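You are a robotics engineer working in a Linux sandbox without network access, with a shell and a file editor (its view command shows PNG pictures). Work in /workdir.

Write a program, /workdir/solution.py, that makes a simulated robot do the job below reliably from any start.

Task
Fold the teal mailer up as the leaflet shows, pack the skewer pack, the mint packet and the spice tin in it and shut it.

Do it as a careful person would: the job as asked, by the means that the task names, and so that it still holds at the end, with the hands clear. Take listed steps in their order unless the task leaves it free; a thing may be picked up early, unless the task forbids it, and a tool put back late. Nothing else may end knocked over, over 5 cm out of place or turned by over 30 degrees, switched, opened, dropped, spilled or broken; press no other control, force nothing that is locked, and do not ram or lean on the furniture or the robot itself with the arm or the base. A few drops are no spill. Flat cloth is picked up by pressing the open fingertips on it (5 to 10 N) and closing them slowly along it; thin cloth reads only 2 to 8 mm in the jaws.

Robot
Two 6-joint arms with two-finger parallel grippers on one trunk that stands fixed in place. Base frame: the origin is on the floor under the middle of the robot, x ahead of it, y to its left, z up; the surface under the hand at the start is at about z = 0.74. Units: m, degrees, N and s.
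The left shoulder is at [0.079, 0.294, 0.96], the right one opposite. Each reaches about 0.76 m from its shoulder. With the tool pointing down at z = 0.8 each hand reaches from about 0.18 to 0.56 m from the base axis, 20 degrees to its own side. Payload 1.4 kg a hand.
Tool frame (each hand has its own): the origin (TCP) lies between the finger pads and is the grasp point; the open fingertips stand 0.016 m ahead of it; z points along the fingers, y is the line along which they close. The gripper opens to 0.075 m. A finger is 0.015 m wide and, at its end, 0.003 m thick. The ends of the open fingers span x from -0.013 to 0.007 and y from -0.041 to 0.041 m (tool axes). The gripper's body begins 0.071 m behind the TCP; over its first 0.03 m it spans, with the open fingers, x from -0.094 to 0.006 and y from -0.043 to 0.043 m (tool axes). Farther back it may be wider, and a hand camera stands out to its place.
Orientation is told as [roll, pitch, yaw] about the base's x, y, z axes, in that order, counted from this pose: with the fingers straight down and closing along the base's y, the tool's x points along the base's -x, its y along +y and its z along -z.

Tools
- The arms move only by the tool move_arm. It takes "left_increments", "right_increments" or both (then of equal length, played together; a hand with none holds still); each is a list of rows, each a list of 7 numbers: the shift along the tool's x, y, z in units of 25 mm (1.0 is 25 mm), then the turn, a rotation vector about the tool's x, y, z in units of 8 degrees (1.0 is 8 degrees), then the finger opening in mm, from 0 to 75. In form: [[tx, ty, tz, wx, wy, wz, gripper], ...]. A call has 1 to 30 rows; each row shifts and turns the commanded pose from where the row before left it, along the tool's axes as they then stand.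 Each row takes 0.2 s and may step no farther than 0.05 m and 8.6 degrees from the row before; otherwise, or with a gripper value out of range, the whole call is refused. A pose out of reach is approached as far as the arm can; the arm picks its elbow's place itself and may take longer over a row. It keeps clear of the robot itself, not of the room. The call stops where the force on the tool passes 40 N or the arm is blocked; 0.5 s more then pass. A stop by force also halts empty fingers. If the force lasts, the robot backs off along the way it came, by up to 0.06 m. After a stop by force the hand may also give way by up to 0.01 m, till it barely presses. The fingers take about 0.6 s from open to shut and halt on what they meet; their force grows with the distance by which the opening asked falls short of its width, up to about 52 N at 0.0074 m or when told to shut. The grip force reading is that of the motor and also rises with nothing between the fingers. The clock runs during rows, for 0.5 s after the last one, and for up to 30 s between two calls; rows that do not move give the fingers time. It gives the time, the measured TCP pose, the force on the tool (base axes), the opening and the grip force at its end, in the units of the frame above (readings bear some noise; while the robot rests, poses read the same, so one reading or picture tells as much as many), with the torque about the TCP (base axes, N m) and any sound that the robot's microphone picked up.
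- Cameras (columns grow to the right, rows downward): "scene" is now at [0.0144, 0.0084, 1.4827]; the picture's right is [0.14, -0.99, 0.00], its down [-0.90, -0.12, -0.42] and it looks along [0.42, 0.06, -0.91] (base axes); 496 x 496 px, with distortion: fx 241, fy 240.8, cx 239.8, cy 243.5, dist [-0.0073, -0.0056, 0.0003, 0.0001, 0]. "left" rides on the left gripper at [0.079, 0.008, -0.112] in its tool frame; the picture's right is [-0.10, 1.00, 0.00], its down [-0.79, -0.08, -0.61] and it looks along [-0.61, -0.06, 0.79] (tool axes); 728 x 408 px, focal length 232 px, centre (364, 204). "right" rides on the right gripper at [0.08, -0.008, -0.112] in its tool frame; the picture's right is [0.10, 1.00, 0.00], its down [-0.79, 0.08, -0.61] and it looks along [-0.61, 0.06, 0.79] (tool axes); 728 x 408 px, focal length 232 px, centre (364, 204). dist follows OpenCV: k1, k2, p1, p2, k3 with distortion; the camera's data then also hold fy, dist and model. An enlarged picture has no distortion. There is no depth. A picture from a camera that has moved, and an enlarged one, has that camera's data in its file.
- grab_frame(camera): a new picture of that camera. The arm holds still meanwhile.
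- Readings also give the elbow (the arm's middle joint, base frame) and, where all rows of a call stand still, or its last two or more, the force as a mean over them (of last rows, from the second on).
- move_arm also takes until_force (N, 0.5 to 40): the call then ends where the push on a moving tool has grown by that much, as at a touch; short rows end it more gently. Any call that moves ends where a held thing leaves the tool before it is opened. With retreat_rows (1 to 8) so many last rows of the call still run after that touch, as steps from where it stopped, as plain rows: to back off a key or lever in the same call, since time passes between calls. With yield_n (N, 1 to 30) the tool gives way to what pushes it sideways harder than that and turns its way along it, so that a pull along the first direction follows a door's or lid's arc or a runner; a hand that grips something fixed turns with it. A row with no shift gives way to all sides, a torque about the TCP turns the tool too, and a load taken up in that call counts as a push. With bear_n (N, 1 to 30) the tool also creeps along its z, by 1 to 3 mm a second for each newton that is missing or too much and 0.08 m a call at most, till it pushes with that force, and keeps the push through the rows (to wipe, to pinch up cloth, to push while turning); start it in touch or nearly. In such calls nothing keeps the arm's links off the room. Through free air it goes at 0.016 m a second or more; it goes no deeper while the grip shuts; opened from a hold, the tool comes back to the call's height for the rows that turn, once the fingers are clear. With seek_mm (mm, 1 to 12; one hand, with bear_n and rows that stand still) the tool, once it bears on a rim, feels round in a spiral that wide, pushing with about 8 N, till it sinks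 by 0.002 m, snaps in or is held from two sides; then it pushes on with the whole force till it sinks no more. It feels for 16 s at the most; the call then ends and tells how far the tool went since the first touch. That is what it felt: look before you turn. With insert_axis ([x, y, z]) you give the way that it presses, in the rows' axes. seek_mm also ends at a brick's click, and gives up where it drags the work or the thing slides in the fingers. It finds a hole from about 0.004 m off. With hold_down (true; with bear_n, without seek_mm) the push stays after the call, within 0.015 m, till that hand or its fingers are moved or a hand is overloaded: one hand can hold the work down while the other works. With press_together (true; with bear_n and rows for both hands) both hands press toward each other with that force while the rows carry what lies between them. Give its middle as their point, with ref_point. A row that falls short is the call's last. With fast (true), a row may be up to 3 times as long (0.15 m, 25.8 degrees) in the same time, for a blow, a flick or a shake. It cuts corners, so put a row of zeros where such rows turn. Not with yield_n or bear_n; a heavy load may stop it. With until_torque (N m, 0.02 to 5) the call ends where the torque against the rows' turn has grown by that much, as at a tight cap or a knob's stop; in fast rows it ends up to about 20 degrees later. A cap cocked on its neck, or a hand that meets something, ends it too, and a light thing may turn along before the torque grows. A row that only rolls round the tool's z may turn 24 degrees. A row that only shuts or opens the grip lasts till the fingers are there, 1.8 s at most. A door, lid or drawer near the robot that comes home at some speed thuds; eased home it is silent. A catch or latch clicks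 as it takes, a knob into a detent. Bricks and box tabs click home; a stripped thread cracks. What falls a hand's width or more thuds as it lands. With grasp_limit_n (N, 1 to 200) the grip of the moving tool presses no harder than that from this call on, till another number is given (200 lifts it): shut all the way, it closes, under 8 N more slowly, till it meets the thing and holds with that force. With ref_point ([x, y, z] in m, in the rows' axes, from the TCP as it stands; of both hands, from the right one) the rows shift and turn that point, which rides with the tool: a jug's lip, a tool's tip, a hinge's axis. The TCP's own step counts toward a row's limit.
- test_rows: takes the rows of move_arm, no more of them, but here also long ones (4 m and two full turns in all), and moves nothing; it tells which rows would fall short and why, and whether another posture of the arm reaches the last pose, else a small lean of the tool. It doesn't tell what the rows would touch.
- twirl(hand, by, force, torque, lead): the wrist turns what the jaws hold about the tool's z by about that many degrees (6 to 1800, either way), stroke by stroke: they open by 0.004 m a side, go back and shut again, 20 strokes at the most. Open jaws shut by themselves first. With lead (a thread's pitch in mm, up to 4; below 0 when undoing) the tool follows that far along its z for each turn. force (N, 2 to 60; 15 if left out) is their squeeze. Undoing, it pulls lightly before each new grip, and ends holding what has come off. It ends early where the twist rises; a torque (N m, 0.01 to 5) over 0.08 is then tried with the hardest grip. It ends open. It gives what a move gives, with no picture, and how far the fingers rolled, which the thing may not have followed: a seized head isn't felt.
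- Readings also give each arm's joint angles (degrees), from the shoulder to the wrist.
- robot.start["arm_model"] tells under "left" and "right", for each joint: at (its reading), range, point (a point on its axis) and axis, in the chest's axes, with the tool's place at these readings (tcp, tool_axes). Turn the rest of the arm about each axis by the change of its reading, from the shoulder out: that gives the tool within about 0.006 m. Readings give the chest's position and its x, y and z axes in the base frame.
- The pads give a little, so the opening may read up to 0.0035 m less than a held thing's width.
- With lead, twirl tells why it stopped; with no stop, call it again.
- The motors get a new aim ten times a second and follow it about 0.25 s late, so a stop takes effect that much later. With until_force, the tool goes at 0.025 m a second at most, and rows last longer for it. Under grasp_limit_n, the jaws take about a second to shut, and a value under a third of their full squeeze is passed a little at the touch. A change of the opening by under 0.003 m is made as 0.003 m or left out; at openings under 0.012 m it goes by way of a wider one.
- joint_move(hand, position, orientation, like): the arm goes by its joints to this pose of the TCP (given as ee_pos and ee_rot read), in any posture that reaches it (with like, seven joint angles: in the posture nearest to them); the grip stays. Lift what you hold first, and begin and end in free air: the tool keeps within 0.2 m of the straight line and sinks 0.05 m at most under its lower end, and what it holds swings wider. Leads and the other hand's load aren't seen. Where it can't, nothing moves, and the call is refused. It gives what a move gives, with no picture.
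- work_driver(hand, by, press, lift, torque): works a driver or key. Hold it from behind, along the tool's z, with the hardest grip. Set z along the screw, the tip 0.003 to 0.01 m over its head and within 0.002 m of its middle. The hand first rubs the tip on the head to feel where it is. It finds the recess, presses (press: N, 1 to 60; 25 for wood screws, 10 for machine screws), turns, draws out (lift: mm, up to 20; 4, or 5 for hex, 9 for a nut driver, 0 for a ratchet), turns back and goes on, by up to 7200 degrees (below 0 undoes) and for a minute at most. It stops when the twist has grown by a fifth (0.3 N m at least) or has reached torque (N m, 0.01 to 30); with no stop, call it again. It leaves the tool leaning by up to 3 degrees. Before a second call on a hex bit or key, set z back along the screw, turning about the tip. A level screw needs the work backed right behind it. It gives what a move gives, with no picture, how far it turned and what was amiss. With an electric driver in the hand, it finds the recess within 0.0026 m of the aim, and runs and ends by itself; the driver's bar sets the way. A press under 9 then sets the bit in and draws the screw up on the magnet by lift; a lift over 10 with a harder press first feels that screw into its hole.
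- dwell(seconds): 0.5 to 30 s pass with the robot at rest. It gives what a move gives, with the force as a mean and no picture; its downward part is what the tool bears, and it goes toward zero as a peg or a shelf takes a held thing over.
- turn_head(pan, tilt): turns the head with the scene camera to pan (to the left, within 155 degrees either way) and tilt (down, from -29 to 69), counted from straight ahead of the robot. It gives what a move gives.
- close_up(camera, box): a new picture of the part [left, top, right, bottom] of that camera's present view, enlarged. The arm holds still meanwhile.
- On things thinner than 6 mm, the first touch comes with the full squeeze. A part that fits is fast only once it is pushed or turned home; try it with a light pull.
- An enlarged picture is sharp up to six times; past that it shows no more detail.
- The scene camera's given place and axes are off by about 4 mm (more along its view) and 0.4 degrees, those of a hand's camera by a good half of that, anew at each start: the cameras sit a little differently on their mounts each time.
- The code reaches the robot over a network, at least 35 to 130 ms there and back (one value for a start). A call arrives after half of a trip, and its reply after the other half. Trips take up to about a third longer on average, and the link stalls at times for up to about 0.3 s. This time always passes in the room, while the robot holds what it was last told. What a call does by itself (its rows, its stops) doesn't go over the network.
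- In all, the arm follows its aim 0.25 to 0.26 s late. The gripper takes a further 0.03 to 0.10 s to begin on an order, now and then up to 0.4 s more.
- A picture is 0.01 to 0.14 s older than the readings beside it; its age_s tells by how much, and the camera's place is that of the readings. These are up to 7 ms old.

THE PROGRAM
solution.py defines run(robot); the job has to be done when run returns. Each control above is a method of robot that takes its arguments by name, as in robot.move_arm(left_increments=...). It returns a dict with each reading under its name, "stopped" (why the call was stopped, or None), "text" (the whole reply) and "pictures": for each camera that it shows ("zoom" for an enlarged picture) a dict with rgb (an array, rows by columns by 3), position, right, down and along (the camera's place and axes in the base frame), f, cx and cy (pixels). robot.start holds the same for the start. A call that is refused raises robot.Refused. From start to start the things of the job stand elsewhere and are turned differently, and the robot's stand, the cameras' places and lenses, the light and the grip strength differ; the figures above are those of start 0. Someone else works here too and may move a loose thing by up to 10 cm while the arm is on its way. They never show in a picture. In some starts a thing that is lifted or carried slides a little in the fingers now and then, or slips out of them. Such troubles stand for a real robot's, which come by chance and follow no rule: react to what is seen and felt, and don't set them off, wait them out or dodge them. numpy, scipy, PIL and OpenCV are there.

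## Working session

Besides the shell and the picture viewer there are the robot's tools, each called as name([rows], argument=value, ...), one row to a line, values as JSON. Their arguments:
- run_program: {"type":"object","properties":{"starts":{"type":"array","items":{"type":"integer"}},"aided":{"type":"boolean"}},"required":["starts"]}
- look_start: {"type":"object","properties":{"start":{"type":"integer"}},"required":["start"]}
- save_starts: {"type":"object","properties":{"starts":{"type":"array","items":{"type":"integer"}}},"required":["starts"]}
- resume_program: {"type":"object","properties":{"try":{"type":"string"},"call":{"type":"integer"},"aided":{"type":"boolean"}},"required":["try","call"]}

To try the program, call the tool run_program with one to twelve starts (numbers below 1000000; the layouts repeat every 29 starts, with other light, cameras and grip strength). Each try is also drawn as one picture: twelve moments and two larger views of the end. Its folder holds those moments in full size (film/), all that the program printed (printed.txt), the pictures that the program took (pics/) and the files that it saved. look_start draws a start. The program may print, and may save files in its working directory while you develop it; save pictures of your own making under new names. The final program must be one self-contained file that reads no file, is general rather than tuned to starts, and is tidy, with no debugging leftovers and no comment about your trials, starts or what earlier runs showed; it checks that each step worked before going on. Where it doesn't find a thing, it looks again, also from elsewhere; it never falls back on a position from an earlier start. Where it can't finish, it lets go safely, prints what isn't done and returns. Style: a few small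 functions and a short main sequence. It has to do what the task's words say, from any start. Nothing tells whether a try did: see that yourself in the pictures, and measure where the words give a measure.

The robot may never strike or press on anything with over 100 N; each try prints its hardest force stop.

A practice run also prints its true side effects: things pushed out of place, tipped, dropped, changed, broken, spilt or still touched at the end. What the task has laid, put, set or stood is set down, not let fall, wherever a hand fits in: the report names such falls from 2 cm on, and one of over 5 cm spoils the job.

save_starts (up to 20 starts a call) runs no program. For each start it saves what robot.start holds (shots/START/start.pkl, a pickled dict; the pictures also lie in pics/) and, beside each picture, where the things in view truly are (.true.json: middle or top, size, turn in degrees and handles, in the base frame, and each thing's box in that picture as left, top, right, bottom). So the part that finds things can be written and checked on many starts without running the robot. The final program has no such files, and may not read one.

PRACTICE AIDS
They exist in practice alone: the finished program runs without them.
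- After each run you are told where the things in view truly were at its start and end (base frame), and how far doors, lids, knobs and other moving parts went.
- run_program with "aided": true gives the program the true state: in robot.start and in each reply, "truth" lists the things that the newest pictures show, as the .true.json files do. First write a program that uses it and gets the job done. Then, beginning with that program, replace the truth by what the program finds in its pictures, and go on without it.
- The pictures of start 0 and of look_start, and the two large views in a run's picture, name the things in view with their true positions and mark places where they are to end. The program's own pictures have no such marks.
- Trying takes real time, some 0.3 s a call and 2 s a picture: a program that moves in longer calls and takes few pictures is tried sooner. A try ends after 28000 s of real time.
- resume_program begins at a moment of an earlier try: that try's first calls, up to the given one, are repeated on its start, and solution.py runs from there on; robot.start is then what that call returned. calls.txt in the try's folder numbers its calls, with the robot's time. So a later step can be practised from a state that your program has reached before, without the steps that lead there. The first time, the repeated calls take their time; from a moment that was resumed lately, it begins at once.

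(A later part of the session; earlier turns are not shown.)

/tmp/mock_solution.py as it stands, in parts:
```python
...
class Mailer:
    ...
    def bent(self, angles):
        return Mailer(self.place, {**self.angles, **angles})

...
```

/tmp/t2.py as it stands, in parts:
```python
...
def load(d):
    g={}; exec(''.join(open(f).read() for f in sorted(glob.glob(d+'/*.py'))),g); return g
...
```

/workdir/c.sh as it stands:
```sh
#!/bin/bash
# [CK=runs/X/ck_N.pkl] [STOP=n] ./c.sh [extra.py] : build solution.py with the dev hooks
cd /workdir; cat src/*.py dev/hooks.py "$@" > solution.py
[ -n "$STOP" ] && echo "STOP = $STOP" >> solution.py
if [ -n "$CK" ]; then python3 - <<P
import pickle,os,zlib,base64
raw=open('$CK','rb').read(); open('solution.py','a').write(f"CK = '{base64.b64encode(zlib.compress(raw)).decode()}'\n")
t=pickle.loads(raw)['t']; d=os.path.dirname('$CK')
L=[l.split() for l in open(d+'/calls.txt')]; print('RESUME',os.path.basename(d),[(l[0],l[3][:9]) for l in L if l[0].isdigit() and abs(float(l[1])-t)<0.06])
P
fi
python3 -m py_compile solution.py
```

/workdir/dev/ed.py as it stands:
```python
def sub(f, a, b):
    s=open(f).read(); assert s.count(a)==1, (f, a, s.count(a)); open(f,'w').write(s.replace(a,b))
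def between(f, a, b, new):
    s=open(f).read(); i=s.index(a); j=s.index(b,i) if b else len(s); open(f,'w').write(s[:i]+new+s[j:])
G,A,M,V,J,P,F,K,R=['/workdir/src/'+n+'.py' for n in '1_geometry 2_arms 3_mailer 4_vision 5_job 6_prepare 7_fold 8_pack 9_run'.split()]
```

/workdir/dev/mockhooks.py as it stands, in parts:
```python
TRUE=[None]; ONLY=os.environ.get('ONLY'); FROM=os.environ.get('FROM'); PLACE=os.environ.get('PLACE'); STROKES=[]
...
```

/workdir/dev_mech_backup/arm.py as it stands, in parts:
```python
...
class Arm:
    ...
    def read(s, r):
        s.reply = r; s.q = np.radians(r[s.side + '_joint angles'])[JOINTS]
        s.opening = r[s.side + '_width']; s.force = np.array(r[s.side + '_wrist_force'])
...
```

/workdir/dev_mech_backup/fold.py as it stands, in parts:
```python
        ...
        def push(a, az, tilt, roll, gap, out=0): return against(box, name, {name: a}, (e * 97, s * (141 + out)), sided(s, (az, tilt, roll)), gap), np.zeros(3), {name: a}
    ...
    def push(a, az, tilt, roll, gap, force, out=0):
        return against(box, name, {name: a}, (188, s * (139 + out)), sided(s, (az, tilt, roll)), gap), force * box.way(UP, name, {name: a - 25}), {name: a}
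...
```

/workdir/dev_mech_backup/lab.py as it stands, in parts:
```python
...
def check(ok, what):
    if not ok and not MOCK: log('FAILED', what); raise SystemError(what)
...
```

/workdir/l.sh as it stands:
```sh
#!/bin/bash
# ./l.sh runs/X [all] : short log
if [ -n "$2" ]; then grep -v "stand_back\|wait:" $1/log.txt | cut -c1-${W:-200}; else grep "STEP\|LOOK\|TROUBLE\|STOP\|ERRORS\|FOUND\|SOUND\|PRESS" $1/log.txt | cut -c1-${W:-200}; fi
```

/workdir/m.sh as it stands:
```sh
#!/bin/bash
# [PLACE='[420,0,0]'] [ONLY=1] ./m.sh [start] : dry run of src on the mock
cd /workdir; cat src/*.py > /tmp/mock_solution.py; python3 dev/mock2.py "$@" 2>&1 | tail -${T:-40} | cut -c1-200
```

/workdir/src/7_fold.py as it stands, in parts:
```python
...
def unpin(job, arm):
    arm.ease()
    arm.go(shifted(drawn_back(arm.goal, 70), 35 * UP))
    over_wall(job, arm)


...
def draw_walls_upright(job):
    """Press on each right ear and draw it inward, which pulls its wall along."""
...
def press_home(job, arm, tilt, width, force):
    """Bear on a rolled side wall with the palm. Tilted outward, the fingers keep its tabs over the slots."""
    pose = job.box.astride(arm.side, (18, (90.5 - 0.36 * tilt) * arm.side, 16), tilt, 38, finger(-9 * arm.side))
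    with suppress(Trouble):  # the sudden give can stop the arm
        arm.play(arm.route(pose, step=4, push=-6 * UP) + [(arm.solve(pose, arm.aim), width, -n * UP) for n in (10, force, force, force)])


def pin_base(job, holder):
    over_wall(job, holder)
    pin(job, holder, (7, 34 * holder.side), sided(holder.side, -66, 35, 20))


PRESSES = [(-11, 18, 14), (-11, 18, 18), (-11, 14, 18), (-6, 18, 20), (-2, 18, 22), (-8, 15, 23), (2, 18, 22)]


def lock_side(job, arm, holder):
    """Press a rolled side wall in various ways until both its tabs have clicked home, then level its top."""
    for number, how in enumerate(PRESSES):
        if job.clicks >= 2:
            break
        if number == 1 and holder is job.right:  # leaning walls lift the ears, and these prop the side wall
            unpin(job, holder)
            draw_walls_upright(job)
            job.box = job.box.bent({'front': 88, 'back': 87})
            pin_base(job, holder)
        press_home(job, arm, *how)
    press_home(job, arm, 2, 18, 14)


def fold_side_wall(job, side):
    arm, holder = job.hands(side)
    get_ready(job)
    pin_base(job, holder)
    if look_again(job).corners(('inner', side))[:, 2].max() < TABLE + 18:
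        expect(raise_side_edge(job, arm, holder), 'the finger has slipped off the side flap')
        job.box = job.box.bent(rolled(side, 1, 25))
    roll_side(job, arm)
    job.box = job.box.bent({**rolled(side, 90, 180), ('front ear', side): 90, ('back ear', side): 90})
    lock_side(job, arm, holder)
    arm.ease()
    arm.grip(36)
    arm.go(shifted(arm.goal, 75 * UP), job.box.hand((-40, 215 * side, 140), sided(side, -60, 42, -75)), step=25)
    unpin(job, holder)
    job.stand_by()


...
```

```bash
cd /workdir; sed -n 1,110p dev/mock2.py
```

```text
"""dry run of solution.py on an ideal robot: python3 dev/mock2.py [start]"""
import sys, json, pickle, numpy as np, os
os.chdir('/tmp')
MOCK = True
exec(compile(open('/tmp/mock_solution.py').read(), 'solution.py', 'exec'))
n = int(sys.argv[1]) if len(sys.argv) > 1 else 0
exec(open('/workdir/dev/geo2.py').read())
_play = Rig.play; worst = {}; TRACE = {}; BENT = [None]; LOW = []
def where():
    f = sys._getframe(2)
    while f.f_code.co_name in ('go', 'reach', 'play', 'route', '<listcomp>', '<lambda>', '<dictcomp>', 'insist', 'follow', 'press', 'lift', 'ease', 'let_go', 'pinch', 'solve', 'logged', 'together'): f = f.f_back
    return f'{f.f_code.co_name}:{f.f_lineno}<{f.f_back.f_code.co_name}:{f.f_back.f_lineno}'
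def _check(g, state, box, key):
    P = {a: arm_pts(a, q, w) for a, (q, w, f) in state.items()}
    C = {a: arm_pts(a, q + a.forward(q)[1][:3].T @ f / STIFFNESS + np.where(a.drift > 0, FRICTION[0], -FRICTION[1]) * a.drift, w) for a, (q, w, f) in state.items()}
    def note(kind, d, lim, what):
        if d < lim and d < worst.get((key, kind), (9e9,))[0]: worst[key, kind] = (d, what)
    for a, (q, w, f) in state.items(): note('ELBOW', 175 - np.degrees(q[2]), 19, a.name)
    d, a, b = gap(*P.values()); note('arms', d, 20, f'{a}-{b}')
    d, a, b = gap(*C.values()); note('ARMS CMD', d, 12, f'{a}-{b}')
    note('FOREARM CMD', forearm(*C.values()), 45, '')
    for a, parts in C.items():
        X = np.vstack([v for k, v in parts.items() if k != 'l1']); note('TRUNK CMD', np.maximum(np.hypot(X[:, 0], np.maximum(abs(X[:, 1]) - 280, 0)) - 160, X[:, 2] - 920).min(), 22, a.name)
    for a, parts in P.items():
        for k, X in parts.items():
            if box is not None: LOW.append((key, box.local(X[X[:, 2] < TABLE + 24])))
            if k == 'finger': X = X.reshape(2, len(FINGER), 3)[:, FINGER[:, 2] < -25].reshape(-1, 3)
            if k != 'l1': note('table', X[:, 2].min() - 740, 8, a.name + ' ' + k)
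            if box is not None and k != 'l1':
                for nme, panel in PANELS.items():
                    Y = seen_from(box.frame(nme), X); Y = Y[abs(Y[:, 2] - 1.5) < 5]
                    if len(Y) and panel.covers(Y).any(): note(f'hit {nme}', abs(Y[panel.covers(Y), 2] - 1.5).min(), 5, a.name + ' ' + k + f' {box.angles[nme]:.0f}')
def play(g, routes):
    n = max(map(len, routes.values())); key = where()
    for i in sorted({*range(0, n, 2), n - 1}):
        st = {a: routes[a][min(i, len(routes[a]) - 1)] if a in routes else a.stay()[0] for a in g.arms}
        box = globals().get('TRUE', [None])[0]
        for q, _, _ in st.values():
            if q.tobytes() in TRACE and box is not None: box = TRUE[0] = box.bent(TRACE[q.tobytes()])
        os.environ.get('FAST') or _check(g, st, box, key)
    return _play(g, routes)
Rig.play = play
_solve = Arm.solve; _bent = Mailer.bent
def bent(box, angles): BENT[0] = angles; return _bent(box, angles)
Mailer.bent = bent
def solve(a, T, q, *k, **kw):
    try: q = _solve(a, T, q, *k, **kw)
    except Trouble:
        if not (k or kw): print('UNREACHABLE', where(), a.name, T[:3, 3].round(), T[:3, 2].round(2), np.degrees(q).round())
        raise
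    if sys._getframe(1).f_code.co_name == 'follow' and BENT[0]: TRACE[q.tobytes()] = BENT[0]
    BENT[0] = None
    turned = np.degrees(np.linalg.norm(step_between(a.forward(q)[0], T)[1])); key = (where(), 'leaned')
    if turned > 3 and turned > worst.get(key, (0,))[0] and not (k or kw): worst[key] = (turned, a.name + str(np.degrees(q).round()))
    return q
Arm.solve = solve
class Robot:
    Refused = RuntimeError
    def __init__(s):
        s.start = pickle.load(open(f'/workdir/shots/{n}/start.pkl', 'rb')); T = {}
        for c in ('scene', 'left', 'right'):
            for t in json.load(open(f'/workdir/shots/{n}/pics/000_{c}.true.json'))['things']: T[t['name']] = t
        s.things = T; s.r = dict(s.start); s.t = 0; s.rig = Rig(s)
        s.q = {a: a.joints for a in s.rig.arms}; s.qc = dict(s.q); s.cmd = {a: a.order for a in s.rig.arms}
    def move_arm(s, **kw):
        for a in s.rig.arms:
            h = a.name
            for r in kw.get(h + '_increments', []):
                assert np.linalg.norm(r[:3]) <= 2 and np.linalg.norm(r[3:6]) <= 8.6 / 8 and 0 <= r[6] <= 75, r
                s.cmd[a] = s.cmd[a] @ nudge(np.r_[np.array(r[:3]) * 25, np.radians(np.array(r[3:6]) * 8)])
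                lim = a.limits.copy(); a.limits = lim - MARGIN
                try: s.qc[a] = _solve(a, s.cmd[a], s.qc[a], 2)
                except Trouble: print('MOCK short', h, s.cmd[a][:3, 3])
                a.limits = lim
                s.q[a] = np.clip(s.q[a], s.qc[a] - FRICTION[0], s.qc[a] - FRICTION[1]); s.r[h + '_width'] = max(r[6], 2.5) / 1000
            F = a.forward(s.q[a])[0]; s.r[h + '_ee_pos'] = list(F[:3, 3] / 1000); s.r[h + '_ee_rot'] = list(Rotation.from_matrix(F[:3, :3] * [-1, 1, -1]).as_euler('xyz', degrees=True))
            s.r[h + '_joint angles'] = list(np.insert(np.degrees(s.q[a]), 2, 0))
        s.t += 0.6 + 0.2 * max(len(kw.get(h + '_increments', [])) for h in ('left', 'right')); s.r['time_s'] = round(s.t, 1); s.r['heard'] = os.environ.get('SOUND','click, click')
        return dict(s.r)
    def dwell(s, seconds): s.t += seconds; return dict(s.r)
    def joint_move(s, **kw): return dict(s.r)
    def turn_head(s, **kw): return dict(s.r)
    def grab_frame(s, camera): return {'pictures': {camera: s.start['pictures'][camera]}}
    def close_up(s, camera, box): return {'pictures': {'zoom': s.start['pictures'][camera]}}
if os.path.exists('log.txt'): os.remove('log.txt')
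r = Robot()
if os.path.exists('/workdir/dev/mockhooks.py') and 'Job' in globals(): exec(open('/workdir/dev/mockhooks.py').read())
try: run(r)
finally:
    G = {}
    for (k, kind), (d, what) in worst.items():
        if kind.startswith('hit') and os.environ.get('NOHIT'): continue
        if kind.startswith('hit') and 'finger' in what and not os.environ.get('ALL') and not k.startswith(('stand_', 'over_wall', 'unhold', 'check_')): continue
        G.setdefault((k.split(':')[0], kind, what.split('[')[0] if kind == 'leaned' else ' '.join(what.split()[:2])), []).append((d, k.split(':')[1].split('<')[0] + ('<' + k.split('<')[1] if k.split(':')[0] in ('hold', 'push_flap') else ''), what))
    for (f, kind, w), L in G.items(): print(f, kind, round((max if kind == 'leaned' else min)(L)[0]), L[0][2], 'at', ','.join(sorted({l[1] for l in L})))
    pickle.dump(LOW, open('/tmp/low.pkl', 'wb'))
print('mock ok', round(r.t), 's')
```

```bash
cd /workdir; cat dev/mockhooks.py; sed -i "s/'unhold', 'check_'/'unpin', 'check_'/; s/in ('hold', 'push_flap')/in ('pin', 'push_flap')/" dev/mock2.py; cat src/*.py > /tmp/mock_solution.py; cat >> /tmp/mock_solution.py <<'EOF'
_pin=pin
def pin(job,arm,*a):
    _pin(job,arm,*a); print('PIN',arm.name,np.degrees(arm.aim).round(),TRUE[0].angles['back'],TRUE[0].angles['lid'])
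TRIES=2
EOF
SOUND='' PLACE='[430,0,0]' STEPS='[9,10]' STATE=1 python3 dev/mock2.py 0 | grep -v "body 90"
```

```text
TRUE=[None]; ONLY=os.environ.get('ONLY'); FROM=os.environ.get('FROM'); PLACE=os.environ.get('PLACE'); STROKES=[]
def _survey(job):
    T=r.things; m=T['teal mailer']; job.box=TRUE[0]=Mailer([1000*m['centre'][0],1000*m['centre'][1],wrapped(m['yaw']+90)])
    job.goods={k:np.array([1000*T[k]['centre'][0],1000*T[k]['centre'][1],T[k]['yaw']+(90 if k!='x' else 0)]) for k in GOODS}
    v=View(r.start['pictures']['scene']); w=np.uint8(v.chart(v.wood)>.5); w=cv2.morphologyEx(w,cv2.MORPH_OPEN,np.ones((15,15)))
    k,L,st,_=cv2.connectedComponentsWithStats(w); keep=[i for i in range(1,k) if st[i,4]>500 and st[i,0]<330]; P=CHART[np.isin(L,keep)]
    lo,hi=P.min(0),P.max(0); lo[1]=min(lo[1],hi[1]-1190); job.edge=lo[0]+8; job.table=((CHART>=lo)&(CHART<=hi)).all(-1)&(CHART[...,0]>job.edge)
    x=pickle.load(open('/workdir/dev/leaflets.pkl','rb'))[n][0]
    job.table&=stencil([carry(frame([10*x[0],10*x[1],0],turning(np.radians(x[2])*UP)),[(-97,-210,0),(-97,210,0),(400,210,0),(400,-210,0)])])==0
    job.stand_back(); globals()['JOB']=job
def _look(job,loose=(),guesses=({},)):
    if END[0] is not None: job.box=END[0]; END[0]=None
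    job.box=job.box.bent(guesses[0])
    TRUE[0]=job.box; return job.box
END=[None]; _ls=longest_stroke
def longest_stroke(job,way):
    t=_ls(job,way); END[0]=way[len(t[job.left])-1]; return t
INBOX={}
def lies_in_box(job,name):
    INBOX[name]=INBOX.get(name,-1)+1
    return [None,np.zeros(3),np.array([3,9.,85 if 'sk' in name else 95]),np.zeros(3)][INBOX[name]]
def _find(job,name): return job.goods[name]
Job.look=_look; Job.find=_find; Job.picture=lambda job,c:None
_slide=slide
def slide(job,tracks):
    _slide(job,tracks); P=list(tracks.values())
    if len(P)==1:
        k=min(job.goods,key=lambda k:np.linalg.norm(job.goods[k][:2]-P[0][0,:2])); job.goods[k]=job.goods[k]+[*(P[0][-1]-P[0][0])[:2],0]; STROKES.append(f'{k[:4]}>{job.goods[k][:2].round()}')
    else: os.environ.get('V') and print([t[[0,-1],:2].round().tolist() for t in P]); STROKES.append(f's{len(P[0])}/{np.linalg.norm(P[0][0]-P[1][0]):.0f}/{max(outward(a,t)[0].max() for a,t in tracks.items()):.0f}')
_way=way_to
def way_to(job,place):
    w=_way(job,place); c=clash(footprint(*w[1:]),obstacles(job))
    if c: STROKES.append(f'CLASH{c}')
    return w
calibrate=lambda *a:None
_grip=Arm.grip
def grip(a,width,limit=200):
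    _grip(a,width,limit)
    if limit<200: HELD[0]=GOODS.get(sys._getframe(1).f_locals.get('name'),(0,0))[1]
    else: HELD[0]=0
Arm.grip=grip; HELD=[0]; Arm.opening=property(lambda a:max(HELD[0],1000*a.rig.reply[a.name+'_width']))
def _jump(job):
    job.box=TRUE[0]=Mailer(eval(PLACE)); job.goods={'skewer pack':np.array([330,-430,0.]),'mint packet':np.array([330,480,20.]),'spice tin':np.array([430,480,100.])}
    if os.environ.get('STATE'): job.box=TRUE[0]=job.box.bent({'front':84,'back':85,**both('front ear',90),**both('back ear',90),('wing',1):12}); job.stand_by()
def _report(job): print(n,'edge',round(job.edge),'at',job.box.place.round(),*STROKES)
STEPS[0]=('survey',_survey,None)
if PLACE: STEPS[1:3]=[('jump',_jump,None)]
if ONLY: STEPS[1:]=[STEPS[2]]
STEPS.insert(2 if ONLY or PLACE else 3,('report',_report,None))
def carry_out(job,step,check):
    try: step(job); check and check(job)
    except Trouble as t: print('TROUBLE',t); return False
    return True

if os.environ.get('STEPS'): STEPS[3:]=[STEPS[i] for i in eval(os.environ['STEPS'])]
_rse=raise_side_edge
def raise_side_edge(*a): _rse(*a); return True

class _V:
    teal=np.repeat(np.arange(9)[:,None]>3,9,1); pixels=lambda s,p:np.repeat(np.where(p[...,2:]<TABLE+73,6.,1.),2,-1)
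Job.from_hand=lambda job,arm:_V()
0 edge 204 at [430.   0.   0.]
PIN right [ 32.  39. 112.  -1.  71. -49.] 85 0.0
PIN right [ 32.  39. 112.  -1.  71. -49.] 90.0 0.0
TROUBLE the tabs of a side wall have not clicked home
Not done: lock the left wall, lock the right wall
glide arms 11 l3-l3 at 316
press_home arms 19 l3-l3 at 1365
unpin hit ('front ear', 1) 3 left finger 90 at 1117,1118
unpin hit ('outer', 1) 0 left finger 90 at 1117,1118
unpin hit ('top', 1) 0 left finger 90 at 1117,1118
over_wall hit ('front ear', 1) 3 left finger 90 at 1113
over_wall hit ('outer', 1) 0 left finger 90 at 1113
over_wall hit ('top', 1) 0 left finger 90 at 1113
draw_walls_upright hit ('wing', -1) 1 right body 0 at 1285,1286
over_wall hit ('wing', 1) 1 left finger 12 at 1113
pin hit tuck 3 right l3 0 at 1102<pin:1680
pin ARMS CMD 12 l3-body at 1102<pin:1680
press_home hit tuck 3 right l3 0 at 1365
fold_side_wall hit tuck 3 right l3 0 at 1400,1402
unpin hit tuck 3 right l3 0 at 1117
mock ok 115 s
```

```bash
cd /workdir; python3 - <<'EOF'
exec(open('dev/ed.py').read())
between(F,"PRESSES = [","def fold_side_wall(job, side):",'''def lock_side(job, arm, holder):
    """Press a rolled side wall in various ways until both its tabs have clicked home, then level its top."""
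    def until_locked(*presses):
        for press in presses:
            if job.clicks < 2:
                press_home(job, arm, *press)
        return job.clicks >= 2

    if not until_locked((-11, 18, 14)) and holder is job.right:  # leaning walls lift the ears, and these prop the side wall
        unpin(job, holder)
        draw_walls_upright(job)
        job.box = job.box.bent({'front': 88, 'back': 88})
    if not until_locked((-11, 18, 18), (-11, 14, 18), (-6, 18, 20)) and not holder.push.any():
        pin_base(job, holder)
    until_locked((-2, 18, 22), (-8, 15, 23), (2, 18, 22))
    press_home(job, arm, 2, 18, 14)


''')
sub(F,"""-75)), step=25)
    unpin(job, holder)
""","""-75)), step=25)
    if holder.push.any():
        unpin(job, holder)
""")
s=open('dev/mockhooks.py').read()
s=s.replace("""    try: step(job); check and check(job)
    except Trouble as t: print('TROUBLE',t); return False
    return True""","""    for _ in range(int(os.environ.get('TRIES',1))):
        try: step(job); check and check(job); return True
        except Trouble as t: print('TROUBLE',t)
    return False""")
open('dev/mockhooks.py','w').write(s)
EOF
TRIES=2 SOUND='' PLACE='[430,0,0]' STEPS='[9,10]' STATE=1 ./m.sh 0 | grep -v "body 90\|finger 90"; echo;  TRIES=2 SOUND='' PLACE='[430,0,0]' STEPS='[10]' STATE=1 ./m.sh 0 | grep -v "body 90\|finger 90"
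python3 - <<'EOF'
import pickle
d=pickle.load(open('/workdir/runs/084_start3/ck_10.pkl','rb')); d['i']=9; d['job']['clicks']=0; pickle.dump(d,open('/workdir/runs/084_start3/ck_10b.pkl','wb'))
EOF
CK=runs/084_start3/ck_10b.pkl STOP=10 ./c.sh
```

```text
0 edge 204 at [430.   0.   0.]
TROUBLE the tabs of a side wall have not clicked home
TROUBLE the tabs of a side wall have not clicked home
Not done: lock the left wall, lock the right wall
glide arms 11 l3-l3 at 316
press_home arms 19 l3-l3 at 1365
draw_walls_upright hit ('wing', -1) 1 right body 0 at 1285,1286
over_wall hit ('wing', 1) 1 left finger 12 at 1113
pin hit tuck 3 right l3 0 at 1102<pin_base:1370
press_home hit tuck 3 right l3 0 at 1365
fold_side_wall hit tuck 3 right l3 0 at 1401,1403
unpin hit tuck 3 right l3 0 at 1117
mock ok 190 s

0 edge 204 at [430.   0.   0.]
TROUBLE the tabs of a side wall have not clicked home
TROUBLE the tabs of a side wall have not clicked home
Not done: lock the right wall
glide arms 11 l3-l3 at 316
press_home arms 18 l3-l3 at 1365
mock ok 136 s
RESUME 084_start3 [('452', 'move_arm'), ('453', 'close_up')]
```

resume_program(try="084_start3", call=453, aided=true)

```text
start 3: the program ran to its end; ended at 737 s after 48 calls; force stops 0; side effects: none; picture: runs/085_start3/film.png
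truly, at the start (base frame, m): teal mailer middle [0.454, 0.123, 0.741], turned -147.0 degrees; skewer pack middle [0.453, -0.275, 0.748], turned 40.0 degrees; teal mailer inside top [0.456, 0.12, 0.743], turned -147.0 degrees; mint packet middle [0.371, 0.418, 0.748], turned -121.0 degrees; spice tin middle [0.523, 0.49, 0.748], turned 145.0 degrees; teal mailer right inner wall middle [0.273, 0.005, 0.741], turned to -0.0 degrees (shut 90.0, open 0.0); teal mailer right wall top middle [0.305, 0.026, 0.741], turned to -0.0 degrees (shut 90.0, open 0.0); teal mailer right outer wall middle [0.337, 0.047, 0.741], turned to -0.0 degrees (shut 90.0, open 0.0); teal mailer right back ear middle [0.4, -0.027, 0.741], turned to 0.0 degrees (shut 90.0, open 0.0); teal mailer right front ear middle [0.294, 0.133, 0.741], turned to -0.0 degrees (shut 90.0, open 0.0); teal mailer right lid wing middle [0.46, -0.103, 0.741], turned to 0.0 degrees (shut 90.0, open 0.0); teal mailer front wall middle [0.4, 0.204, 0.741], turned to 0.0 degrees (shut 90.0, open 0.0); teal mailer back wall middle [0.507, 0.042, 0.741], turned to -0.0 degrees (shut 90.0, open 0.0); teal mailer left front ear middle [0.508, 0.273, 0.741], turned to -0.0 degrees (shut 90.0, open 0.0); teal mailer lid middle [0.559, -0.037, 0.741], turned to -0.0 degrees (shut 90.0, open 0.0); teal mailer left outer wall middle [0.57, 0.2, 0.741], turned to 0.0 degrees (shut 90.0, open 0.0)
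truly, at the end (base frame, m): teal mailer middle [0.424, 0.009, 0.741], turned -95.0 degrees; skewer pack middle [0.481, -0.402, 0.748], turned 39.0 degrees; teal mailer inside top [0.428, 0.008, 0.743], turned -95.0 degrees; mint packet middle [0.371, 0.418, 0.748], turned -121.0 degrees; spice tin middle [0.495, 0.411, 0.748], turned 147.0 degrees; teal mailer right lid wing middle [0.474, -0.114, 0.873], turned to 0.1 degrees (shut 90.0, open 0.0); teal mailer left lid wing middle [0.488, 0.122, 0.873], turned to 11.4 degrees (shut 90.0, open 0.0); teal mailer right inner wall middle [0.406, -0.207, 0.742], turned to -0.0 degrees (shut 90.0, open 0.0); teal mailer left wall top middle [0.432, 0.109, 0.813], turned to 79.7 degrees (shut 90.0, open 0.0); teal mailer right wall top middle [0.409, -0.168, 0.742], turned to -0.1 degrees (shut 90.0, open 0.0); teal mailer left front ear middle [0.399, 0.111, 0.775], turned to 89.6 degrees (shut 90.0, open 0.0); teal mailer left outer wall middle [0.433, 0.112, 0.777], turned to 89.7 degrees (shut 90.0, open 0.0); teal mailer left inner wall middle [0.432, 0.105, 0.779], turned to 99.6 degrees (shut 90.0, open 0.0); teal mailer right front ear middle [0.383, -0.086, 0.775], turned to 93.7 degrees (shut 90.0, open 0.0); teal mailer right outer wall middle [0.412, -0.13, 0.742], turned to 0.1 degrees (shut 90.0, open 0.0); teal mailer right back ear middle [0.449, -0.1, 0.775], turned to 75.8 degrees (shut 90.0, open 0.0)
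truly, parts that move: teal mailer right inner wall turns from 90 (shut) to 0 (open) degrees: -0 at the start, -0.1 to 0.2 on the way, -0 at the end; teal mailer right wall top turns from 90 (shut) to 0 (open) degrees: -0 at the start, -0.2 to 0.3 on the way, -0.1 at the end; teal mailer right outer wall turns from 90 (shut) to 0 (open) degrees: -0 at the start, -0 to 2 on the way, 0.1 at the end; teal mailer right back ear turns from 90 (shut) to 0 (open) degrees: 0 at the start, -14 to 157.9 on the way, 75.8 at the end; teal mailer right front ear turns from 90 (shut) to 0 (open) degrees: -0 at the start, -6.5 to 159.3 on the way, 93.7 at the end; teal mailer right lid wing turns from 90 (shut) to 0 (open) degrees: 0 at the start, 0 to 0.1 on the way, 0.1 at the end; teal mailer front wall turns from 90 (shut) to 0 (open) degrees: 0 at the start, -0.4 to 138.8 on the way, 91 at the end; teal mailer back wall turns from 90 (shut) to 0 (open) degrees: -0 at the start, -0 to 142.8 on the way, 90.8 at the end
Not done: lock the right wall, pack the skewer pack, pack the mint packet, pack the spice tin, fold the tuck flap, fold the left wing, fold the right wing, shut the lid
```

```bash
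cd /workdir; ./l.sh runs/085_start3 all | grep -v "reach:263" | cut -c1-160
```

```text
674 STEP 9 lock the left wall
  675 stand_by:828<get_ready:1089 L p-39,216,134 e1,1,-6 w0 F-6,-2,0 R p-40,-212,139 e0,3,-1 w0 F-6,2,-1 | lFE=90 lO=90 lT=76 lI=104 lW=12 rFE=94 rBE=82 x=434 y
  678 over_wall:1113<pin_base:1369 R p-12,-110,132 e-2,0,-3 w0 F-6,-4,-1 | front=86
  679 pin:1101<pin_base:1370 R p-12,-75,92 e-3,-4,-5 w0 F0,-1,4 | back=84
  681 reach:253<press:276 R p4,-38,16 e-3,-4,-3 w0 F-4,-6,2 |
  686 press:277<pin:1102 R p3,-35,3 e-4,-1,-2 w0 F0,0,21 |
686 LOOK look_again:1108<fold_side_wall:1395 [426.    0.   -1.3] d-8,-4,1 front=87 back=83 lFE=90 lBE=90 lW=11 lO=89 lT=90(76) lI=91(104) rFE=97(94) rBE=92(82) 
  688 roll_side:1355<fold_side_wall:1398 L p16,84,115 e-3,-8,-8 w38 F-6,6,-1 |
  689 reach:253<roll_side:1356 L p14,91,88 e-5,0,-10 w38 F0,1,2 |
  694 roll_side:1357<fold_side_wall:1398 L p16,93,49 e-2,2,0 w38 F0,-1,4 |
  695 follow:310<glide:316 L p18,98,38 e-1,2,0 w32 F-6,6,1 |
  698 follow:310<glide:316 L p18,100,35 e0,1,1 w23 F0,-1,4 | front=84 lT=74
  700 follow:310<glide:316 L p19,103,35 e0,0,2 w18 F6,-5,-2 | lT=72 lI=108
  703 press_home:1365<until_locked:1378 L p14,102,11 e-4,-1,-6 w18 F2,-2,16 |
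  704 ease:281<unpin:1117 R p10,-33,8 e2,1,3 w0 F-3,-2,7 | lT=74 lI=106
  705 unpin:1118<lock_side:1382 R p-1,-60,110 e7,11,13 w0 F4,4,-1 | lT=76 lI=104
  706 over_wall:1113<unpin:1119 R p-7,-103,144 e3,7,9 w0 F-1,1,-3 |
  708 draw_walls_upright:1276<lock_side:1383 R p-34,-152,104 e-4,-2,-6 w0 F1,0,4 |
  709 draw_walls_upright:1283<lock_side:1383 R p-40,-80,88 e-6,-1,-4 w0 F2,-1,4 | lT=78 lI=102
  710 reach:253<press:276 R p-36,-79,76 e-2,-1,-3 w0 F2,-1,3 |
  715 press:277<draw_walls_upright:1284 R p-34,-76,68 e0,2,1 w0 F1,-1,6 | front=88 back=88 SOUND click, click
  716 follow:310<draw_walls_upright:1285 R p-30,-78,66 e1,0,0 w0 F-6,-1,7 | front=91 rFE=96
  716 ease:281<lift:284 R p-29,-77,68 e1,2,2 w0 F-3,0,0 |
  717 lift:285<draw_walls_upright:1286 R p-24,-75,106 e6,4,10 w0 F-2,1,-2 | rFE=94
  719 draw_walls_upright:1283<lock_side:1383 R p59,-81,97 e3,2,5 w0 F-6,-5,3 |
  720 reach:253<press:276 R p59,-81,81 e2,2,3 w0 F2,-2,5 |
  723 press:277<draw_walls_upright:1284 R p54,-82,67 e-2,1,0 w0 F-1,1,6 |
  724 follow:310<draw_walls_upright:1285 R p45,-82,63 e-4,1,-1 w0 F6,1,1 | back=91 rBE=73
  725 ease:281<lift:284 R p45,-83,63 e-4,0,-1 w0 F2,0,-4 | rBE=70
  726 lift:285<draw_walls_upright:1286 R p57,-80,107 e8,3,12 w0 F-1,-1,-4 | rBE=75
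  727 draw_walls_upright:1287<lock_side:1383 R p11,-171,136 e11,-1,6 w0 F0,2,-4 | lI=100
  729 press_home:1365<lock_side:1388 L p6,101,11 e-12,2,-5 w17 F5,-4,10 | x=424 y=9 yaw=-4 base=3
  730 ease:281<fold_side_wall:1401 L p10,100,14 e-8,1,-1 w17 F2,-1,-4 | base=0
  731 grip:293<fold_side_wall:1402 L p13,97,17 e-5,-2,1 w36 F4,-2,-4 |
  734 fold_side_wall:1403 L p-38,220,134 e2,5,-6 w36 F-7,-3,-1 |
  737 stand_by:828<fold_side_wall:1406 L p-44,216,137 e-4,1,-3 w0 F-6,-2,-1 R p-38,-214,140 e2,1,0 w0 F-7,3,-1 |
737 LOOK check_side_wall:1411 [416.9   4.5  -4.6] d-7,-5,0 front=93 back=90 lFE=90 lBE=90 lW=10 lO=89 lT=90(80) lI=91(100) rFE=95 rBE=91(76) | 
```

```bash
cd /workdir
./m.sh 0 | grep -v "body 90" | head -3; ./c.sh; tail -3 solution.py
```

```text
0 edge 204 at [425.   0.   0.] skew>[ 340. -400.] mint>[385. 415.] spic>[280. 490.] s3/380/362
The mailer is folded, packed and shut.
fold_front_wall ELBOW 18 right at 1165,1166,1167
    job.scene = View.__new__(View); job.scene.__dict__.update(ck['scene'])
    for a, d in zip(job.arms, ck['arms']): a.__dict__.update(d)
Job.__init__ = _resume
```

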